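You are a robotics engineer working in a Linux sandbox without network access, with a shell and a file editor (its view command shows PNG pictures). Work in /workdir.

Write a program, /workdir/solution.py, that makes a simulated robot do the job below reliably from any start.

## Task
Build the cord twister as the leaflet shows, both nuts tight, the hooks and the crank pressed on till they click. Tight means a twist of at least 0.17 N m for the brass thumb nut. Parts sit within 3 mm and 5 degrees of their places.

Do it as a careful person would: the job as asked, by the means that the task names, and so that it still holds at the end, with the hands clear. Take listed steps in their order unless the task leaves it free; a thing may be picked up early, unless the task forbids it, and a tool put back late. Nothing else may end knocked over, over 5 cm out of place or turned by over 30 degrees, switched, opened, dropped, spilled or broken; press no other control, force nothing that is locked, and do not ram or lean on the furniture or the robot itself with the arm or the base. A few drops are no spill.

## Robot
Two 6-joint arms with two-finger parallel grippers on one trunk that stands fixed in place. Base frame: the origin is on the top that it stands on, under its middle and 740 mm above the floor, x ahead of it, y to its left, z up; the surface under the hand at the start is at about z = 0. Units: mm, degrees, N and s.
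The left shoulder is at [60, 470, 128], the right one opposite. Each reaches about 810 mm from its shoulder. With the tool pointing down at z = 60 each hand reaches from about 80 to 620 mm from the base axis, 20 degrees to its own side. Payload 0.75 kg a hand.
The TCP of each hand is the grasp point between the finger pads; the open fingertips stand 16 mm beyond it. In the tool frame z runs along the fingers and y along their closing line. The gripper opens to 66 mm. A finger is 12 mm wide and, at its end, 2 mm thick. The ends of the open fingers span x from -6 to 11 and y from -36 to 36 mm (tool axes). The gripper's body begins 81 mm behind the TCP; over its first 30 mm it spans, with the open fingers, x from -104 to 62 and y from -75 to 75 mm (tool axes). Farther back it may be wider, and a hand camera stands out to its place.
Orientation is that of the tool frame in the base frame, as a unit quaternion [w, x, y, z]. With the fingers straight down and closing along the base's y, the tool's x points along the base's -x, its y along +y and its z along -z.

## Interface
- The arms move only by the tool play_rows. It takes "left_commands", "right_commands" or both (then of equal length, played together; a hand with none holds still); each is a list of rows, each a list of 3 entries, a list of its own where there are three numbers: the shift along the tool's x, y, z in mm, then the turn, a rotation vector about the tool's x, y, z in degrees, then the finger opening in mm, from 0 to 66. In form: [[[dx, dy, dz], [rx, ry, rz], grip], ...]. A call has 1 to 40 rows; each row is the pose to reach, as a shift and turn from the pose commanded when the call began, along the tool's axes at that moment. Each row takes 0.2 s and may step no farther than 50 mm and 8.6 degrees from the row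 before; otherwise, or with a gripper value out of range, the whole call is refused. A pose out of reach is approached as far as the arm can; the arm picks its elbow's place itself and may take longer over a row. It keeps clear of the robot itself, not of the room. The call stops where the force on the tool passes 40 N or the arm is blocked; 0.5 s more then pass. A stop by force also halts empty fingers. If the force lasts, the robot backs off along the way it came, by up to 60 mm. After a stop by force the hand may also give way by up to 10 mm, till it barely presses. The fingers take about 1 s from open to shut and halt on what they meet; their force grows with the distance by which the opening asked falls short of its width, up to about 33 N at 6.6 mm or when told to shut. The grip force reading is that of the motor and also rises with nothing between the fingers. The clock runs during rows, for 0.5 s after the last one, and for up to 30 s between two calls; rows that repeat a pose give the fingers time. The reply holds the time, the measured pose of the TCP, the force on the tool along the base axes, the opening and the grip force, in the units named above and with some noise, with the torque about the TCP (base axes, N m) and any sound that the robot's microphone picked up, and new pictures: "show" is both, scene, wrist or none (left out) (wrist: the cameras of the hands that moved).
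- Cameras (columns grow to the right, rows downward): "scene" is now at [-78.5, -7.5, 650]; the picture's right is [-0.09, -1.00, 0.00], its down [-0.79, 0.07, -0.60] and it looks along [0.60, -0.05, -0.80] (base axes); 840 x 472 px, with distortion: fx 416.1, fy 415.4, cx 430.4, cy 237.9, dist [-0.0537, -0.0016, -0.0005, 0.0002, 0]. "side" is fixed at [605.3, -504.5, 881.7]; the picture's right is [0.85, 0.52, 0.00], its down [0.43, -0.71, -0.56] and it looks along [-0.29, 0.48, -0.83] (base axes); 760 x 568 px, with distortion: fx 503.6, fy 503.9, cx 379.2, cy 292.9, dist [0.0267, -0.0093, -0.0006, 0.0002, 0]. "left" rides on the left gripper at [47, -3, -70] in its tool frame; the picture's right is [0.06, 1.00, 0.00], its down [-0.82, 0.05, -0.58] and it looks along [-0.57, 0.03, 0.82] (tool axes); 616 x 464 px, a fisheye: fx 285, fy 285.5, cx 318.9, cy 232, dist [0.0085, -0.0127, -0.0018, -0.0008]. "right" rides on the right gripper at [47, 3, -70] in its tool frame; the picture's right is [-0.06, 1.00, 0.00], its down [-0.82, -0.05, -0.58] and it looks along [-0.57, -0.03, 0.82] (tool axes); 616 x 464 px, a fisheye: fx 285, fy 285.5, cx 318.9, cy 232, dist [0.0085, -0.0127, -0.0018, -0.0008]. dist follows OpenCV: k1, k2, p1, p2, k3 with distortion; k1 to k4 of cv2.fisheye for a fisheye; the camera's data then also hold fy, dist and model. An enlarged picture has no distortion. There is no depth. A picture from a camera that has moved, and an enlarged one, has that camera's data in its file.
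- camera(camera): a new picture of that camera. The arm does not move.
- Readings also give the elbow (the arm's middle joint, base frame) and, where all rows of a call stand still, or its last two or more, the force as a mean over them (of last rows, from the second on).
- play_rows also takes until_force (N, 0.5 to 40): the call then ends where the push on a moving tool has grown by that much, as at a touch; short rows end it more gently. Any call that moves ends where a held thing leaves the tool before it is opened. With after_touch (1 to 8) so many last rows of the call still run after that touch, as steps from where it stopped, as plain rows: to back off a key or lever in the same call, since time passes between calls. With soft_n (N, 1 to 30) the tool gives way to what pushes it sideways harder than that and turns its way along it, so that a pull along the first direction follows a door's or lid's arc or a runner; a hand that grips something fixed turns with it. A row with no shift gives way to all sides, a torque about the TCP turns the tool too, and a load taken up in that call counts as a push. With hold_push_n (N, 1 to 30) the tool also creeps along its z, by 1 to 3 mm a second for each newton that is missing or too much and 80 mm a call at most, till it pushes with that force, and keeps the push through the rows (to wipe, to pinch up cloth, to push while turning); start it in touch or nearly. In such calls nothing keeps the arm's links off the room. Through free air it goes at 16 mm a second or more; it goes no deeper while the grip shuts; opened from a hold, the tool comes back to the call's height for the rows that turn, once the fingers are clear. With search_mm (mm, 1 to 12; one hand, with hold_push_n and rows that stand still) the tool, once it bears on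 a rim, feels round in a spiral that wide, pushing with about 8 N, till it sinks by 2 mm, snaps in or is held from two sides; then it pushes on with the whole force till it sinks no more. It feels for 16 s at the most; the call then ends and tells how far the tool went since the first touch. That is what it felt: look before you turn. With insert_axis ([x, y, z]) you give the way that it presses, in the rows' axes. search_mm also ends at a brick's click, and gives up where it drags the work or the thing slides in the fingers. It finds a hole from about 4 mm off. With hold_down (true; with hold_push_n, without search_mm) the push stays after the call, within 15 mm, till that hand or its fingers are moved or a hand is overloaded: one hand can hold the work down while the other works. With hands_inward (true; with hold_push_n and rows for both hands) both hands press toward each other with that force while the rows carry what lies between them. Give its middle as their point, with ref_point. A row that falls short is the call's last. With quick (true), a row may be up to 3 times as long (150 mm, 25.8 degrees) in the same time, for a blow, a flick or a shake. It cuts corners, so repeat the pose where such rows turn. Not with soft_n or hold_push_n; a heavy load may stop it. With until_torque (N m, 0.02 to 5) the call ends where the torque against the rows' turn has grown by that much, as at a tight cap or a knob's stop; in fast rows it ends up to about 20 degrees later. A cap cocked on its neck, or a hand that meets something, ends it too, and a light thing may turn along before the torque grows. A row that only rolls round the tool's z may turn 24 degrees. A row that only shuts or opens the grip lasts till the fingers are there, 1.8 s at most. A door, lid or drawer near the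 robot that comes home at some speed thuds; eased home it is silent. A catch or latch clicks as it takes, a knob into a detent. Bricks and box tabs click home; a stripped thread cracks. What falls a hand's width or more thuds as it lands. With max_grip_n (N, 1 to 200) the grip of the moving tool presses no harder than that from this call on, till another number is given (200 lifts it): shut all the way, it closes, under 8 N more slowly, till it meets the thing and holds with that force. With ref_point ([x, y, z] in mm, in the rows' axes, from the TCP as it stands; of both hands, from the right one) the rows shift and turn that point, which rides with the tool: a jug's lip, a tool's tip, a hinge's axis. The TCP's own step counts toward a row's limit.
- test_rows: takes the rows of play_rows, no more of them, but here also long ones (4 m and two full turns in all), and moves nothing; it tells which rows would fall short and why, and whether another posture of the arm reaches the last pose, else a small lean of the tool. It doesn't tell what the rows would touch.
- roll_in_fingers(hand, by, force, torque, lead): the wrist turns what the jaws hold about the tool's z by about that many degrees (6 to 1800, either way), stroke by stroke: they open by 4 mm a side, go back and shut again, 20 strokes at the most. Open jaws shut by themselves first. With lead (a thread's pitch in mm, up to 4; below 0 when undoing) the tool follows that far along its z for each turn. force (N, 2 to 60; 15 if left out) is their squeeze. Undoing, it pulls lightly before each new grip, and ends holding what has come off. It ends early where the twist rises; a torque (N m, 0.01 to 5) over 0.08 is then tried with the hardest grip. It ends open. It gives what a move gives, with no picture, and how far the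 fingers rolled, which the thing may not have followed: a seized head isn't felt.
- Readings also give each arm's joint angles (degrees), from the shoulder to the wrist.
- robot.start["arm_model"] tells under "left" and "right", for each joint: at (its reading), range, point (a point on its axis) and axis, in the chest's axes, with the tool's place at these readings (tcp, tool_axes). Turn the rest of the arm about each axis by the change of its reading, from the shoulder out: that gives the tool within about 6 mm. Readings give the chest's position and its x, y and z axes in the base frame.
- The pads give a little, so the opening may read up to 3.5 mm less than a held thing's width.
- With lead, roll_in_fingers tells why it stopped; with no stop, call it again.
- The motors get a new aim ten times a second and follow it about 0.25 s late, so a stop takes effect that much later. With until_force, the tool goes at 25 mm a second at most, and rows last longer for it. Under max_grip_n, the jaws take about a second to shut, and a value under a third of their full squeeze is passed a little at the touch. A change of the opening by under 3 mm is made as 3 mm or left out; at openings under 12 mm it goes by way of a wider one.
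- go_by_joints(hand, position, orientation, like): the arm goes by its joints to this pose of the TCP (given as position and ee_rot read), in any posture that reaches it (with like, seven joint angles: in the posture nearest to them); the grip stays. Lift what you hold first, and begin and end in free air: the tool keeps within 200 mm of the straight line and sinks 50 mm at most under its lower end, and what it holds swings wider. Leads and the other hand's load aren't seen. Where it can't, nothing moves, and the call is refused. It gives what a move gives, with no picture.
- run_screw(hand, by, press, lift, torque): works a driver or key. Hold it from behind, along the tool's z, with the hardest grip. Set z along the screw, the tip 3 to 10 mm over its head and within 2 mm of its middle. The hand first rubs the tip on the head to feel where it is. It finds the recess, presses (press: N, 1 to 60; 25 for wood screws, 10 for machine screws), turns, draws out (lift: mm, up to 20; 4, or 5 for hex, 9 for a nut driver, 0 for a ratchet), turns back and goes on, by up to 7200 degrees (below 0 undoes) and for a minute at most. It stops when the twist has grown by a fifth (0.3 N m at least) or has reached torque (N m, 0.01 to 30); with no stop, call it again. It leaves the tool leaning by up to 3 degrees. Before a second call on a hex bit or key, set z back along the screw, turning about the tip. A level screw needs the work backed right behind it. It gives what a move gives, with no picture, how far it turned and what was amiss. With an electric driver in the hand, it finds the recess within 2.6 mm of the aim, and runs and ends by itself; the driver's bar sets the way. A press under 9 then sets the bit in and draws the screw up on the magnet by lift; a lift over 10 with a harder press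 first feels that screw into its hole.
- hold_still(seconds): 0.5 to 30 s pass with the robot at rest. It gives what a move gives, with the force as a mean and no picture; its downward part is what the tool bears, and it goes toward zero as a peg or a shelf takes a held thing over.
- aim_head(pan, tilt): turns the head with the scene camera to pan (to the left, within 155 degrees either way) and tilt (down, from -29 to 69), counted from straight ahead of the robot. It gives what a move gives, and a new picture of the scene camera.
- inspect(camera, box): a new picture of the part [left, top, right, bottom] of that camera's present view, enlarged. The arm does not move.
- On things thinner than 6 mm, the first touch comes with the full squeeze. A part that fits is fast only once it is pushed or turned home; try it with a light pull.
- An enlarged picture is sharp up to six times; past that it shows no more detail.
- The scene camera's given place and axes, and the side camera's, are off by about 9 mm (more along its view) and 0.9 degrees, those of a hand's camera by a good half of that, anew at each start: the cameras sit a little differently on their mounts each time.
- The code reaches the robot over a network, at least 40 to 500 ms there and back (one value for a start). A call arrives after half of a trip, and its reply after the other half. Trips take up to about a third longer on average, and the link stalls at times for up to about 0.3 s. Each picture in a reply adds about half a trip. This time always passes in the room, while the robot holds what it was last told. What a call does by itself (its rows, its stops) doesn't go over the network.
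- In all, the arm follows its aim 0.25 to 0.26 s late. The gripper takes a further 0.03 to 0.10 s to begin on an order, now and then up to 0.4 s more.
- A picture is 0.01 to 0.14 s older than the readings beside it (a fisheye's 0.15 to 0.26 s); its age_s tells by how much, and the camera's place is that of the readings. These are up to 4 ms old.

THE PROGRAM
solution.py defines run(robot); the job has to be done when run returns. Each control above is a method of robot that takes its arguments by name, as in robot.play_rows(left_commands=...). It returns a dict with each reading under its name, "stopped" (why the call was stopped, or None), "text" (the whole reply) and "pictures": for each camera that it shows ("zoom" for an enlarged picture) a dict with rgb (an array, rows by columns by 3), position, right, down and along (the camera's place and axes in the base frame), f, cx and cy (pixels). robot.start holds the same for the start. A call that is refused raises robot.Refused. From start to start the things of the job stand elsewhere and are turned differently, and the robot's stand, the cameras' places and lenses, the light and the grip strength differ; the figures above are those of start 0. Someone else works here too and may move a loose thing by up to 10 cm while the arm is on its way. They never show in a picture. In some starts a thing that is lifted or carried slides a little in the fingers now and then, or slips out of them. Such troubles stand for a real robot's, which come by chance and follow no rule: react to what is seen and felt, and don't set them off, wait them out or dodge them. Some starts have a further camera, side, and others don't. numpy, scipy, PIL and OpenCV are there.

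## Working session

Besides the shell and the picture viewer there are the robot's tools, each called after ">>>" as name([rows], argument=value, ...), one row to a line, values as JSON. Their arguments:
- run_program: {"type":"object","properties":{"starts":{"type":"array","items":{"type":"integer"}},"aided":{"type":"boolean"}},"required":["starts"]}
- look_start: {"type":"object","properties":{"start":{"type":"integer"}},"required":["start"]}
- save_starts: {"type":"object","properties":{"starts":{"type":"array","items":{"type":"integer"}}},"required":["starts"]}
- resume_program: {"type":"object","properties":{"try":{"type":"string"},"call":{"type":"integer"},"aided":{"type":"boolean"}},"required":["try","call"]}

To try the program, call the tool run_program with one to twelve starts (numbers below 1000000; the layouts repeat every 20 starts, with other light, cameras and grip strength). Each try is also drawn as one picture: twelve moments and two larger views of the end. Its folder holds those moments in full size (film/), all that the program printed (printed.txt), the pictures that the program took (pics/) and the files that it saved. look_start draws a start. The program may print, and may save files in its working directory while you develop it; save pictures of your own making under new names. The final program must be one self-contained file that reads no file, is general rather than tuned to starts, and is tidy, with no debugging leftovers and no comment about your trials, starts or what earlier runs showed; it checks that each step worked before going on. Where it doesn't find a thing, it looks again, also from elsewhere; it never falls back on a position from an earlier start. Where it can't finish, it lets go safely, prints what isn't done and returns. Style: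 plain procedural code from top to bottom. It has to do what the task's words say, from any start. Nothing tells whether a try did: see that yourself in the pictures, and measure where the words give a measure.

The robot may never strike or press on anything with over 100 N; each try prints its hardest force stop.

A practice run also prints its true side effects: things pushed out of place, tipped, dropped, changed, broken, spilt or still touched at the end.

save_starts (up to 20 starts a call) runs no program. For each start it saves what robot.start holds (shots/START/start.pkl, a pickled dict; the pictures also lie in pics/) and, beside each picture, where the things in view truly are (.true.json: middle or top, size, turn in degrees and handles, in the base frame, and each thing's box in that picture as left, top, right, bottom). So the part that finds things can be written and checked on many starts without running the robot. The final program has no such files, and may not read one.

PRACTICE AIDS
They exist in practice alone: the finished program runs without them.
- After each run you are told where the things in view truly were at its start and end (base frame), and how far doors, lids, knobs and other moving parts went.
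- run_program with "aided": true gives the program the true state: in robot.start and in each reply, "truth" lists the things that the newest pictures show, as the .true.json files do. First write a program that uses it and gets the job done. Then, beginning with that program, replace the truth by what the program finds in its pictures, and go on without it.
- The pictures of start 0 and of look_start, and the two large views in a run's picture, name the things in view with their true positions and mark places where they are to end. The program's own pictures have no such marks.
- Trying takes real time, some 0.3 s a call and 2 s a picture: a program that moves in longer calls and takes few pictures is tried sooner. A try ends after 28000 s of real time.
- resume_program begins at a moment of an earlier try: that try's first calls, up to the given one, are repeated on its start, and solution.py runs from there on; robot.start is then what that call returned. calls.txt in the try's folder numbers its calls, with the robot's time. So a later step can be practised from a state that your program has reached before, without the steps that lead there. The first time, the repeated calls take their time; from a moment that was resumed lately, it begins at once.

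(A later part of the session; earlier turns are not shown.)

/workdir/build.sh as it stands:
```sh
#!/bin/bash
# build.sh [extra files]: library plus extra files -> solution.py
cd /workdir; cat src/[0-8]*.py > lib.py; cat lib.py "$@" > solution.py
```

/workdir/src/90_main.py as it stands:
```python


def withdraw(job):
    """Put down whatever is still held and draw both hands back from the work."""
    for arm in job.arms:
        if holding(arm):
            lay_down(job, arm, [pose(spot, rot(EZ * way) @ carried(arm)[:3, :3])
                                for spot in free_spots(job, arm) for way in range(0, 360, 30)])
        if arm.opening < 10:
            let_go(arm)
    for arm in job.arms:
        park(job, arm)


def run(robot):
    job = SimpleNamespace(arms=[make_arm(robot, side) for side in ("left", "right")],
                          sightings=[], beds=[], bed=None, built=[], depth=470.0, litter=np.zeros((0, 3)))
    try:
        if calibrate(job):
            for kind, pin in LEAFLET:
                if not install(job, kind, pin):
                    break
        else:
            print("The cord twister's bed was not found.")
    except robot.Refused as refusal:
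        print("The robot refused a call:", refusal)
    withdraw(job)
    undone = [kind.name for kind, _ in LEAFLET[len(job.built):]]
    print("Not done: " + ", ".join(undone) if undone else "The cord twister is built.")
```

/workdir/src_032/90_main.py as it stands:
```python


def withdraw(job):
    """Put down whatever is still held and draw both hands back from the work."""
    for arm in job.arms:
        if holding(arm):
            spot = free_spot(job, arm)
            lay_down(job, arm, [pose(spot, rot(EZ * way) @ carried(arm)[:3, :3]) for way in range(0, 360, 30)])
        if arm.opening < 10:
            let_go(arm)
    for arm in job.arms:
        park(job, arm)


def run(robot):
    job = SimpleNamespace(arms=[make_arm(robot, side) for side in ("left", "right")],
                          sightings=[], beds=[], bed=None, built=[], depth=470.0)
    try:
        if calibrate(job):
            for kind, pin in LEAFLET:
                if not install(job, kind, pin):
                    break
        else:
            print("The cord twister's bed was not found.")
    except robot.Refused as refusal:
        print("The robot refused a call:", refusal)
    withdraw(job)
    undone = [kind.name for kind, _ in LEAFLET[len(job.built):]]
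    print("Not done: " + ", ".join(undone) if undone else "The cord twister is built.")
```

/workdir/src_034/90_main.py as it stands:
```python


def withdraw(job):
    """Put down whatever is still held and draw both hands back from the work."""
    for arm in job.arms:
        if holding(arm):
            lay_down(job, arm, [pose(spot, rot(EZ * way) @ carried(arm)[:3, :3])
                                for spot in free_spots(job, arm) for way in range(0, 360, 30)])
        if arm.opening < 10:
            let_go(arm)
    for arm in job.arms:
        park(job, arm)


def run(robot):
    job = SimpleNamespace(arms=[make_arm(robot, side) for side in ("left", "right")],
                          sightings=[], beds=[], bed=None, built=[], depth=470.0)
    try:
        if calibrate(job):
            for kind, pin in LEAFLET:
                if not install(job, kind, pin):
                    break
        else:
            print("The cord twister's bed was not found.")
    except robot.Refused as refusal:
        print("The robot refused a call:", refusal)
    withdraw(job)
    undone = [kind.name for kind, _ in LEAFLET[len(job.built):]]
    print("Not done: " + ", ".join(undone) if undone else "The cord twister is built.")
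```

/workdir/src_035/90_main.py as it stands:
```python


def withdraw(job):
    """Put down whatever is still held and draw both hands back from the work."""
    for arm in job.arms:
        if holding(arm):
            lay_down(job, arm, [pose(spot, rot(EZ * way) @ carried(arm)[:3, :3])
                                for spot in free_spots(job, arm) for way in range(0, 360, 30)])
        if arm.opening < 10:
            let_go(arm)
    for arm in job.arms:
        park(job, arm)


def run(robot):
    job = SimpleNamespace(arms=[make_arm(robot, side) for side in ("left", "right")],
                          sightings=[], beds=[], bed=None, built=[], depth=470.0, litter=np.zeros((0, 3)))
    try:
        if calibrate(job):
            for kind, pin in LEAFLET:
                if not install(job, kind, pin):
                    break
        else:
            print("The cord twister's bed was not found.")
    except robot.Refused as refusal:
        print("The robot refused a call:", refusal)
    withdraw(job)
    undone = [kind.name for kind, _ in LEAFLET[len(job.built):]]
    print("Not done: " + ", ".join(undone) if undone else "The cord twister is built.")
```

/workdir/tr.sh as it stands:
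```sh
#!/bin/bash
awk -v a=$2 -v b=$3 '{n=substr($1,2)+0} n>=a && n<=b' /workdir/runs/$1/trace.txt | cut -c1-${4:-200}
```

```bash
cd /workdir && ./tr.sh 036_start61 716 790 190; echo; ./tr.sh 036_start63 745 835 190; echo; ./tr.sh 036_start69 845 875 220
```

```text
[717 4306]      >> lag right [32. -9. 93. -1. 93. 32.] [-1.4  0.6 -0.4  0.7 -0.7 -3.4]
[720 4314]      >> lag right [47. 19. 91. -1. 63.  0.] [-0.3 -0.7  0.5  0.5 -0.2 -1.9]
[721 4321]   fit_part hook s0.84 n129 [ 349.8 -150.4   13.1] t91 h9 | err [-5.2 -4.5 -1.1] true t90 y99.0
[721 4321]  find hook [ 349.7 -150.4   13.2] t90 h8
[724 4333]       >> lag right [53. -2. 88. -2. 92. 53.] [-1.1  0.2  1.   0.2 -0.9 -2.7]
[724 4333]   free_spots [[212, -40], [198, -390], [258, -390], [318, -390], [324, -270], [360, -222]]
[724 4337]  plan_way 25.5 right yaw188 pitch-10 q[45. 31. 85.  4. 70. 36.] RELAY to [207.6 -51.2  11. ] t90 h68
[735 4375]   reach_round s0.82 n139 moved [0.1 0.4 0.2] grip-in-hand [ 1.2 -2.2 -4.9] F[ 3.1  2.7 -1.1]
[736 4385]   !! MOVED parts board [ 0. -4.  0.]
[738 4391]  pick False w32.7
[745 4411]   fit_part hook s0.85 n121 [ 349.5 -151.9   12.7] t91 h9 | err [-5.5 -4.8 -1.6] true t90 y100.0
[745 4411]  find hook [ 349.5 -152.    12.7] t90 h10
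[748 4421]   free_spots [[210, -46], [196, -390], [324, -274], [360, -226], [420, -218], [288, -226]]
[752 4458]       >> lag left [ 52.  -2.  88.   1.  95. -55.] [ 0.6 -0.3  0.5 -0.2 -0.4 -1.9]
[752 4458]   free_spots [[240, 192], [238, 132], [236, 72], [236, 12], [282, 318], [168, 358]]
[752 4467]  plan_way HOLD38 29.8 right yaw-80 pitch-0 q[ 48.  27.  92.  -2.  59. -50.] RELAY to [224.2  74.2  11. ] t90 h-10
[764 4515]   reach_round s0.88 n144 moved [-0.4 -0.4  1.2] grip-in-hand [-0.8 -0.9 -5.7] F[ 3.1  2.5 -1.9]
[766 4524]  pick True w38.6
[770 4550]  lower True off -5.1
[771 4557]  press 4 [224.4  70.7   9.9] t90 h-10 F[-2.4 -6.4  4.4] 
[777 4573]  fit_part hook s0.83 n130 [224.4  71.    9.4] t89 h-11 | err [-1.6 -1.7  1.6] true t90 y80.0
[777 4574]  plan_way 17.6 left yaw-10 pitch45 q[ 52.  48.  67.  30. 101. 140.]
[785 4603]       >> lag left [ 52.  46.  64.  31. 105. 136.] [-0.1  0.6 -2.2  0.4  0.2 -1.8]

[750 3981]  fit_part hook s0.82 n129 [253.   67.3  41.9] t0 h-49 | err [ 8.8 -1.7  1.2] true t0 y45.0
[750 3981] press_home ==== True
[750 3981] STATE s10.pkl at call 750
[754 3995]      >> lag right [ 32. -10.  97.   1.  95.  34.] [-1.2 -0.5  2.9  0.9 -2.  -1.2]
[758 4012]   fit_part hook s0.83 n126 [ 286.8 -224.9   14. ] t91 h114 | err [ 7.9 -2.3 -0.4] true t90 y-157.0
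[758 4012]  find hook [ 286.8 -225.    14. ] t90 h114
[758 4012]  plan_way 14.4 left yaw114 pitch45 q[ 75.  57.  48. -15.  32. -12.]
[765 4050]   reach_round s0.34 n69 moved None grip-in-hand None F[ 0.8 -2.3  3.1]
[765 4050]  pick False w30.0
[770 4072]      >> lag right [48. -6. 93.  1. 96. 50.] [-1.1  0.3  2.1  0.8 -1.7 -0.6]
[774 4089]   fit_part hook s0.82 n125 [ 287.  -224.8   13.8] t91 h114 | err [ 8.2 -2.2 -0.6] true t90 y-157.0
[774 4089]  find hook [ 286.9 -224.9   13.8] t90 h114
[777 4109]       >> lag right [53. -2. 90.  1. 94. 55.] [-0.9 -0.1  2.8  0.7 -2.  -1. ]
[777 4109]   free_spots [[202, -106], [254, -138], [286, -332], [304, -390], [302, -274], [238, -296]]
[777 4113]  plan_way HOLD38 29.0 right yaw204 pitch-0 q[ 50.  10. 119.   0.  53.  28.] RELAY to [ 198.6 -117.5   11. ] t90 h74
[788 4159]   reach_round s0.84 n138 moved [ 0.1 -0.1  0.5] grip-in-hand [-0.7  0.5 -5.5] F[-3.9 -4.8 -0.9]
[791 4166]  pick False w11.0
[798 4184]   fit_part hook s0.93 n135 [ 263.9 -223.5   14.4] t91 h150 | err [ 8.2 -1.7  0. ] true t90 y59.0
[798 4184]  find hook [ 263.8 -223.4   14.2] t90 h150
[798 4184]  plan_way 16.1 right yaw150 pitch45 q[ 79.  17. 124. -47.  68. 141.]
[808 4222]   reach_round s0.82 n141 moved [0.5 0.5 0.8] grip-in-hand [-0.8  0.9 -3.2] F[ 0.3 -6.1  0.8]
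[810 4227]  pick True w14.4
[816 4256]   load s0.77 n92 [-0.5  0.3 -2.2] turn [ 7.2 -0.3 -7.3] [223.6  22.6  69.7] t1 h142 | err [ 9.7 -0.9  0. ] true t1 y-110.0
[821 4284]   load s0.78 n94 [-0.5  0.3 -2.2] turn [ 0.2  0.  -0.2] [224.   24.8  62. ] t1 h142 | err [ 9.  -0.5  0.3] true t1 y-110.0
[824 4299]   lower True off -0.2
[825 4314]   press 5 [224.2  25.1  42.2] t0 h143 F[-1.3  8.1  9. ] 
[825 4314]  put_on True
[832 4333]  fit_part hook s0.94 n136 [224.1  24.5  43.1] t0 h155 | err [ 9.2 -0.6  1.4] true t0 y-112.0
[832 4333] bring ==== hook [-60.6 -25.9  43.1] t0 h-172
[832 4333]  from_the_top right lean 0 [72. 37. 62.  0. 82.  9.]

[848 4490]  fit_part hook s0.86 n136 [218.9 -82.3  42.7] t0 h-73 | err [-0.1 -0.4  1. ] true t0 y14.0
[848 4490] bring ==== hook [-60.  -25.7  42.7] t0 h-105
[848 4490]  from_the_top right lean 0 [66. 17. 96.  3. 68. 50.]
[858 4525]  reach_round s0.83 n123 moved [-0.1  0.4 -0. ] grip-in-hand [-0.9  0.5 10.9] F[ 1.4  3.  -1.7]
[860 4548]  press 10 [219.6 -79.2  62.9] F[-0.3 -0.7 12.8] 
[861 4565]  press 16 [219.7 -78.5  62.8] F[-1.  -2.8 18.7] 
[862 4574]      >> play_rows heard: snap / stopped in row 5 (right hand): the force on the tool passed its limit at 40 N (the readings are from after the stop); the commanded pose is now the measured one
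[862 4574]  press 22 [220.1 -79.5  62. ] F[-1.1 -3.   1.5] 
[869 4598]  fit_part hook s0.86 n134 [218.8 -82.8  41.5] t0 h-68 | err [-0.2 -0.9  0.8] true t0 y20.0
[869 4598] press_home ==== True
[869 4598] STATE s11.pkl at call 869
```

```bash
cd /workdir && for f in runs/036_*/trace.txt; do echo == $f; grep -E "wrench|tighten|crack" $f | cut -c1-190; done
```

```text
== runs/036_start60/trace.txt
[501 2556]  wrench True [0.12, 0.12, 0.16, 0.21, 0.19, 0.25, 0.27, 0.25] w 22.4 ([244.0, 37.0, 44.0], 81.0, 0)
[512 2612]  wrench True [0.25, 0.31] w 22.4 ([244.0, 37.0, 44.0], 80.0, 0)
[519 2638] tighten ==== True ([244.0, 37.0, 44.0], 80.0, 0)
[642 3570]  wrench True [0.06, 0.24, 0.25, 0.29] w 22.1 ([437.0, -68.0, 44.0], 162.0, 0)
[652 3618]  wrench True [0.25, 0.32] w 22.4 ([437.0, -68.0, 44.0], 160.0, 0)
[659 3649] tighten ==== True ([437.0, -68.0, 44.0], 160.0, 0)
== runs/036_start61/trace.txt
[533 2978]  wrench True [0.03, 0.17, 0.16, 0.12, 0.07, 0.12, 0.18, 0.21, 0.25, 0.27, 0.33] w 22.4 ([372.0, 204.0, 44.0], 5.0, 0)
[551 3135]  wrench True [0.11, 0.14, 0.2, 0.22, 0.26, 0.3] w 22.4 ([372.0, 204.0, 44.0], 3.0, 0)
[558 3166] tighten ==== True ([372.0, 204.0, 44.0], 3.0, 0)
[692 4195]  wrench True [0.04, 0.24, 0.25, 0.28] w 22.8 ([368.0, -18.0, 44.0], -100.0, 0)
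[707 4260]  wrench True [0.2, 0.19, 0.31] w 22.4 ([368.0, -18.0, 44.0], -102.0, 0)
[714 4293] tighten ==== True ([368.0, -18.0, 44.0], -102.0, 0)
== runs/036_start62/trace.txt
[476 2271]  wrench True [0.13, 0.2, 0.23, 0.32] w 22.3 ([298.0, 133.0, 44.0], -142.0, 0)
[488 2323]  wrench True [0.18, 0.28] w 22.8 ([298.0, 133.0, 44.0], -143.0, 0)
[495 2350] tighten ==== True ([298.0, 133.0, 44.0], -143.0, 0)
[623 3437]  wrench True [0.12, 0.26, 0.33] w 22.6 ([242.0, -81.0, 44.0], -141.0, 0)
[649 3577]  wrench True [0.17, 0.15, 0.14, 0.0, 0.13, 0.14, 0.13, 0.27, 0.26, 0.29] w 22.3 ([242.0, -81.0, 44.0], -143.0, 0)
[656 3606] tighten ==== True ([242.0, -81.0, 44.0], -143.0, 0)
== runs/036_start63/trace.txt
[517 2482]  wrench True [0.11, 0.3] w 22.8 ([191.0, 73.0, 44.0], -27.0, 0)
[538 2598]  wrench True [0.12, 0.04, 0.07, 0.1, 0.24, 0.26, 0.31] w 22.4 ([191.0, 73.0, 44.0], -29.0, 0)
[545 2625] tighten ==== True ([191.0, 73.0, 44.0], -29.0, 0)
[661 3525]  wrench True [0.13, 0.32] w 22.0 ([374.0, -50.0, 44.0], 84.0, 0)
[674 3586]  wrench True [0.24, 0.27, 0.31] w 22.8 ([374.0, -50.0, 44.0], 83.0, 0)
[681 3619] tighten ==== True ([374.0, -50.0, 44.0], 83.0, 0)
== runs/036_start64/trace.txt
[495 2278]  wrench True [0.09, 0.24, 0.24, 0.33] w 22.4 ([421.0, 29.0, 44.0], -138.0, 0)
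[525 2505]  wrench True [0.22, 0.19, 0.21, 0.18, 0.13, 0.07, 0.01, 0.06, 0.11, 0.17, 0.27, 0.32] w 22.2 ([421.0, 29.0, 44.0], -139.0, 0)
[532 2531] tighten ==== True ([421.0, 29.0, 44.0], -139.0, 0)
[665 3468]  wrench True [0.21, 0.34] w 22.4 ([202.0, 60.0, 44.0], 176.0, 0)
[686 3572]  wrench True [0.23, 0.2, 0.15, 0.16, 0.11, 0.19, 0.28] w 22.2 ([202.0, 60.0, 44.0], 175.0, 0)
[693 3601] tighten ==== True ([202.0, 60.0, 44.0], 175.0, 0)
== runs/036_start65/trace.txt
[521 2671]  wrench True [0.13, 0.31] w 22.8 ([251.0, -107.0, 44.0], 140.0, 0)
[537 2770]  wrench True [0.02, 0.05, 0.22, 0.25, 0.31] w 22.4 ([251.0, -107.0, 44.0], 139.0, 0)
[544 2801] tighten ==== True ([251.0, -107.0, 44.0], 139.0, 0)
[680 3867]  wrench True [0.1, 0.25, 0.25, 0.28] w 22.0 ([409.0, 47.0, 44.0], -120.0, 0)
[693 3942]  wrench True [0.27, 0.27, 0.29] w 22.4 ([409.0, 47.0, 44.0], -122.0, 0)
[700 3970] tighten ==== True ([409.0, 47.0, 44.0], -122.0, 0)
== runs/036_start66/trace.txt
[487 2240]  wrench True [0.13, 0.3] w 22.1 ([410.0, 87.0, 44.0], 162.0, 0)
[497 2283]  wrench True [0.25, 0.32] w 22.7 ([410.0, 87.0, 44.0], 162.0, 0)
[504 2312] tighten ==== True ([410.0, 87.0, 44.0], 161.0, 0)
[641 3359]  wrench True [0.1, 0.33] w 22.4 ([205.0, 8.0, 44.0], 61.0, 0)
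[661 3462]  wrench True [0.09, 0.1, 0.07, 0.2, 0.25, 0.26, 0.31] w 22.4 ([205.0, 8.0, 44.0], 59.0, 0)
[668 3490] tighten ==== True ([205.0, 8.0, 44.0], 59.0, 0)
== runs/036_start67/trace.txt
[510 2433]  wrench True [0.11, 0.25, 0.19, 0.2, 0.25, 0.27, 0.28] w 22.4 ([188.0, -8.0, 44.0], 79.0, 0)
[541 2592]  wrench True [0.13, 0.21, 0.17, 0.11, 0.07, 0.05, 0.0, 0.13, 0.14, 0.26, 0.33] w 22.4 ([188.0, -8.0, 44.0], 77.0, 0)
[548 2620] tighten ==== True ([188.0, -8.0, 44.0], 77.0, 0)
[668 3470]  wrench True [0.11, 0.31] w 22.1 ([396.0, -79.0, 44.0], -43.0, 0)
[679 3517]  wrench True [0.31] w 22.4 ([396.0, -79.0, 44.0], -43.0, 0)
[686 3546] tighten ==== True ([396.0, -79.0, 44.0], -43.0, 0)
== runs/036_start68/trace.txt
[556 2964]  wrench True [0.13, 0.2, 0.21, 0.27, 0.28] w 22.4 ([163.0, 24.0, 44.0], -38.0, 0)
[579 3117]  wrench True [0.12, 0.15, 0.04, 0.04, 0.02, 0.14, 0.17, 0.32] w 22.3 ([163.0, 24.0, 44.0], -39.0, 0)
[586 3144] tighten ==== True ([163.0, 24.0, 44.0], -39.0, 0)
[716 4181]  wrench True [0.14, 0.27, 0.26, 0.29] w 22.3 ([370.0, -49.0, 44.0], 18.0, 0)
[727 4223]  wrench True [0.27, 0.33] w 22.8 ([370.0, -49.0, 44.0], 17.0, 0)
[734 4251] tighten ==== True ([370.0, -49.0, 44.0], 17.0, 0)
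== runs/036_start69/trace.txt
[510 2529]  wrench True [0.04, 0.2, 0.22, 0.25, 0.23, 0.3] w 22.3 ([166.0, -84.0, 44.0], -130.0, 0)
[524 2606]  wrench True [0.19, 0.25, 0.26, 0.31] w 22.3 ([166.0, -84.0, 44.0], -133.0, 0)
[531 2637] tighten ==== True ([166.0, -84.0, 44.0], -133.0, 0)
[671 3643]  wrench True [0.02, 0.16, 0.14, 0.15, 0.11, 0.03, 0.1, 0.15, 0.24, 0.22, 0.23, 0.29] w 22.4 ([353.0, 31.0, 44.0], -7.0, 0)
[685 3728]  wrench True [0.19, 0.26, 0.3] w 22.3 ([353.0, 32.0, 44.0], -8.0, 0)
[692 3761] tighten ==== True ([353.0, 32.0, 44.0], -8.0, 0)
```

```bash
cd /workdir && for f in runs/03[46]_*/trace.txt; do echo -n "$f "; grep -E "roll True" $f | sed 's/.*tq //' | tr '\n' ' '; echo; done
```

```text
runs/034_start20/trace.txt 0.05 0.04 0.09 0.04 0.06 0.05 0.09 0.04 0.07 0.04 0.08 0.03 0.07 0.09 
runs/034_start23/trace.txt -0.07 -0.02 -0.02 -0.01 -0.04 -0.01 0.0 0.05 0.02 0.05 0.06 0.09 0.02 0.04 
runs/034_start24/trace.txt 0.05 0.05 0.01 0.02 0.03 0.09 0.02 0.05 0.02 0.06 0.03 0.07 -0.02 0.02 
runs/034_start38/trace.txt 
runs/034_start39/trace.txt 
runs/034_start41/trace.txt 0.01 -0.03 0.08 0.03 0.08 0.07 0.05 0.04 0.03 0.06 0.05 0.06 0.05 0.04 
runs/034_start42/trace.txt -0.01 0.04 0.02 0.06 0.08 0.07 0.02 0.05 0.07 0.02 0.03 0.04 0.02 0.08 
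runs/034_start51/trace.txt 0.05 0.03 0.05 0.04 0.03 0.07 0.06 0.06 0.06 0.04 0.09 0.07 0.11 0.08 
runs/034_start52/trace.txt 0.04 0.01 0.07 -0.02 0.03 0.03 0.01 0.07 0.03 0.06 0.05 0.05 0.05 0.04 
runs/034_start56/trace.txt 0.03 0.05 0.05 0.08 0.02 0.07 0.01 0.04 0.07 0.06 0.06 0.04 0.03 0.04 0.02 0.04 0.05 0.04 0.02 0.07 0.19 
runs/036_start60/trace.txt 0.06 0.0 0.03 0.08 0.08 0.06 0.04 0.0 0.01 0.04 0.05 0.03 0.05 0.04 
runs/036_start61/trace.txt 0.09 0.1 0.08 0.03 0.11 0.09 0.09 0.01 0.08 0.04 0.05 0.1 0.06 0.05 
runs/036_start62/trace.txt -0.04 0.08 0.08 0.07 0.1 0.08 0.05 0.04 0.03 0.04 0.0 0.06 0.07 0.1 
runs/036_start63/trace.txt 0.03 0.02 0.04 -0.05 -0.01 0.0 0.05 0.03 0.02 0.04 0.07 0.05 0.01 0.06 
runs/036_start64/trace.txt 0.03 0.03 0.0 0.04 0.04 0.04 0.04 0.0 0.02 0.05 -0.02 0.02 -0.04 0.02 
runs/036_start65/trace.txt -0.01 0.02 0.06 0.06 0.07 0.05 0.06 0.02 0.06 0.06 0.05 0.07 0.03 0.04 
runs/036_start66/trace.txt 0.05 0.06 0.01 0.05 0.03 0.0 0.0 0.05 0.02 -0.01 -0.02 0.01 0.04 0.04 
runs/036_start67/trace.txt 0.0 0.07 0.09 0.09 0.1 0.07 0.03 0.0 0.07 0.05 0.03 0.08 0.05 0.06 
runs/036_start68/trace.txt 0.05 0.03 0.02 0.09 0.05 0.07 0.08 0.08 0.07 0.06 0.05 0.07 0.05 0.09 0.06 0.03 0.03 0.02 
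runs/036_start69/trace.txt -0.01 -0.02 -0.01 -0.04 -0.02 0.02 0.01 0.01 0.05 -0.01 0.04 0.02 0.01 0.04 0.02 0.02 0.02 0.08 
```

```bash
cd /workdir && ./build.sh src/90_main.py && awk 'length>120' solution.py | wc -l; awk 'length>130' solution.py | wc -l; python3 -m pyflakes solution.py 2>&1 | head -3; python3 - <<'EOF'
import ast,collections,re
s=open('/workdir/solution.py').read(); t=ast.parse(s)
loads=collections.Counter(n.id for n in ast.walk(t) if isinstance(n,ast.Name) and isinstance(n.ctx,ast.Load))
for n in t.body:
    if isinstance(n,ast.FunctionDef):
        if not loads[n.name]: print('unused fn',n.name)
        l={m.id for m in ast.walk(n) if isinstance(m,ast.Name) and isinstance(m.ctx,ast.Load)}
        st={m.id for m in ast.walk(n) if isinstance(m,ast.Name) and isinstance(m.ctx,ast.Store)}|{a.arg for a in n.args.args}
        if st-l-{'_'}: print(n.name,st-l)
        tops={f.name for f in t.body if isinstance(f,ast.FunctionDef)}
        if st&tops: print('shadow',n.name,st&tops)
    elif isinstance(n,ast.Assign):
        for m in ast.walk(n.targets[0]):
            if isinstance(m,ast.Name) and not loads[m.id]: print('unused',m.id)
at=collections.Counter(n.attr for n in ast.walk(t) if isinstance(n,ast.Attribute) and isinstance(n.ctx,ast.Load))
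print({n.attr for n in ast.walk(t) if isinstance(n,ast.Attribute) and isinstance(n.ctx,ast.Store) and not at[n.attr]})
print({k.arg for n in ast.walk(t) if isinstance(n,ast.Call) and getattr(n.func,'id','')=='SimpleNamespace' for k in n.keywords if not at[k.arg]})
EOF
grep -n '.\{121,\}' src/*.py | cut -c1-200
```

```text
31
3
python3.13: No module named pyflakes
unused fn wrap
unused fn blend
shadow inverse {'rest'}
shadow eased {'ramp'}
shadow outline {'hull'}
shadow find_edges {'line'}
put_on {'attempt'}
seats_for {'job'}
unused fn run
{'force'}
{None}
src/15_shapes.py:25:    tooth = np.vstack([box((hub - 1, hub + 2.2), (-1.7, 1.7), (2, 10)), box((hub - 1, hub + 5.2), (-0.3, 0.3), (0, 12))])
src/15_shapes.py:32:    return [lathe([(0.93 * radius, z) for radius, z in profile])] + [ridge @ rot(EZ * 360 * k / count).T for k in range(count)]
src/15_shapes.py:60:CRANK_ARM = np.vstack([box((5, 36), (-5, 5), (14, 18)), box((5, 35), (-6, 6), (14, 18)), box((5, 35), (-5, 5), (13, 19))])
src/15_shapes.py:100:    name="thumb nut", shape=[(knurl(24, NUT_PROFILE) + [cylinder(7, 0, 4)], "any"), (knurl(24, NUT_PROFILE[2:3]), "any"),
src/15_shapes.py:111:    paint="red paint", spot=9, middle=(0, 0, 10), rests=[R @ rot(EZ * roll) for R in LYING + UPRIGHT for roll in (0, 180)],
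src/15_shapes.py:127:    BLACK_GEAR.name: [((0, 0, 27), 2, [], 6.4), ((0, 0, 6), 2, [rot(EZ * way) @ EY for way in range(0, 360, 20)], 47.5)],
src/15_shapes.py:130:    HOOK.name: [((0, 0, 19.3), 5, [EZ, -EZ], 38), ((0, 0, 32.5), 4, [EY, -EY], 10.5), ((0, 0, 32.5), 4, [EX, -EX], 1.5)],
src/15_shapes.py:140:                       lattice((-116, -40), (-36, 36), (-150, -104), 20), lattice((-40, 40), (-40, 40), (-250, -130), 45)])
src/35_track.py:30:    reply = view.arm.robot.inspect(camera=view.arm.side, box=[int(u - half), int(v - half), int(u + half), int(v + half)])
src/35_track.py:59:            "black paint": lambda: ramp(np.abs(warm + yellow + 0.05), 0.3, 0.2) * ramp(r / np.percentile(r, 85), 0.66, 0.45),
src/35_track.py:87:    hulls = [p[cv2.convexHull(flat(p).astype(np.float32), returnPoints=False)[:, 0]] for p in pieces + covers + blockers]
src/35_track.py:118:    return steps[best] + 0.5 * np.clip(0.5 * (before - after) / np.minimum(before - 2 * peak + after, -1e-6), -1, 1), peak
src/37_maps.py:41:    inside = ramp(np.hypot(x, y), outer + cell / 2, outer - cell / 2) * ramp(np.hypot(x, y), inner - cell / 2, inner + cell / 2)
src/40_calib.py:5:CALIBRATION_VIEWS = [(0, 0, 0, 190), (-80, 10, -15, 200), (80, 10, 15, 200), (0, 40, 0, 220), (-140, -20, 0, 220), (140, -20, 0, 220)]
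src/45_find.py:16:    nudges = [pivot @ twist(way * step) @ inv(pivot) for step in np.diag(spread) if step.max() > 2 for way in (1.2, -1.2)]
src/45_find.py:37:    fine, coarse = (cv2.GaussianBlur(np.log(colours + 0.2) * free, (0, 0), blur) / (cv2.GaussianBlur(free, (0, 0), blur) + 1e-6)
src/45_find.py:73:    return np.any([np.abs(grid[..., 1]) > 560] + [norm(grid[..., :2] - [x, y], axis=2) < radius for x, y, radius in STANDS], 0)
src/45_find.py:111:    points = [eye + (point - eye) * (eye[2] - z) / (eye[2] - point[2]) for z in [point[2]] + [28, 40, 52] * int(on_bed(job, point))]
src/45_find.py:112:    T = fit_part(job, view, kind, *([pose(p, guess[:3, :3] @ R) @ pose(-np.array(kind.middle)) for R in kind.rests] for p in points))
src/50_handle.py:30:            cost = slope / 3 + (abs(pitch) + angle_between(G[:3, 2], -T[:3, 2])) / 15 + 6 * np.tanh(littered / 30) + distrust
src/50_handle.py:44:            options.append((cost + (np.isfinite(cost) and 0.7 * max(0, 8 - joint_margin(arm, shifted(H, HOVER * EZ)))), T))
src/50_handle.py:49:    """Which of these grasps best brings a part from T to one of the targets; its cost is infinite if none beats the limit."""
src/50_handle.py:68:    cost = cv2.blur(np.maximum(clutter(view, grid), taken).astype(np.float32), (41, 41)) + norm(grid - middle, axis=2) / 8000
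src/50_handle.py:81:        rests = [pose(spot + 8 * EZ, rot(EZ * way) @ level_axis) @ pose(-np.array(kind.grip)) for way in range(0, 360, 20)]
src/50_handle.py:84:        return [(pose(spot + 13 * EZ, R), [pose(spot + 13 * EZ, R @ rot(EY * 8) @ rot(EZ * way)) for way in range(0, 360, 15)])
src/50_handle.py:96:    holds = [kind] + [SimpleNamespace(**dict(vars(kind), grip=grip, depth=depth, lines=lines, width=width, opening=width + 11))
src/50_handle.py:99:    for spot in (spot for arm in sorted(job.arms, key=lambda arm: -arm.sign * T[1, 3]) for spot in free_spots(job, arm)):
src/50_handle.py:143:    arm.load = SimpleNamespace(kind=kind, held=pose(apply(held, kind.grip) * [1, 0, 1], squared) @ pose(-np.array(kind.grip)))
src/50_handle.py:157:        fit = best_fit(view, kind, [hand @ held @ pivot @ pose(R=rot(EY * turn)) @ inv(pivot) for turn in turns], pivot, spread)
src/60_fasten.py:19:                options.append((pose_cost(job, arm, H, opening, columns) + lean / 2 - joints_for(arm, H)[2] / 100, arm, H))
src/60_fasten.py:74:        fit = best_fit(closer(look(arm), NUT, apply(T, NUT.middle)), NUT, [T], pose(NUT.middle), (2.5, 2.5, 1.5, 1, 1, 6))
```

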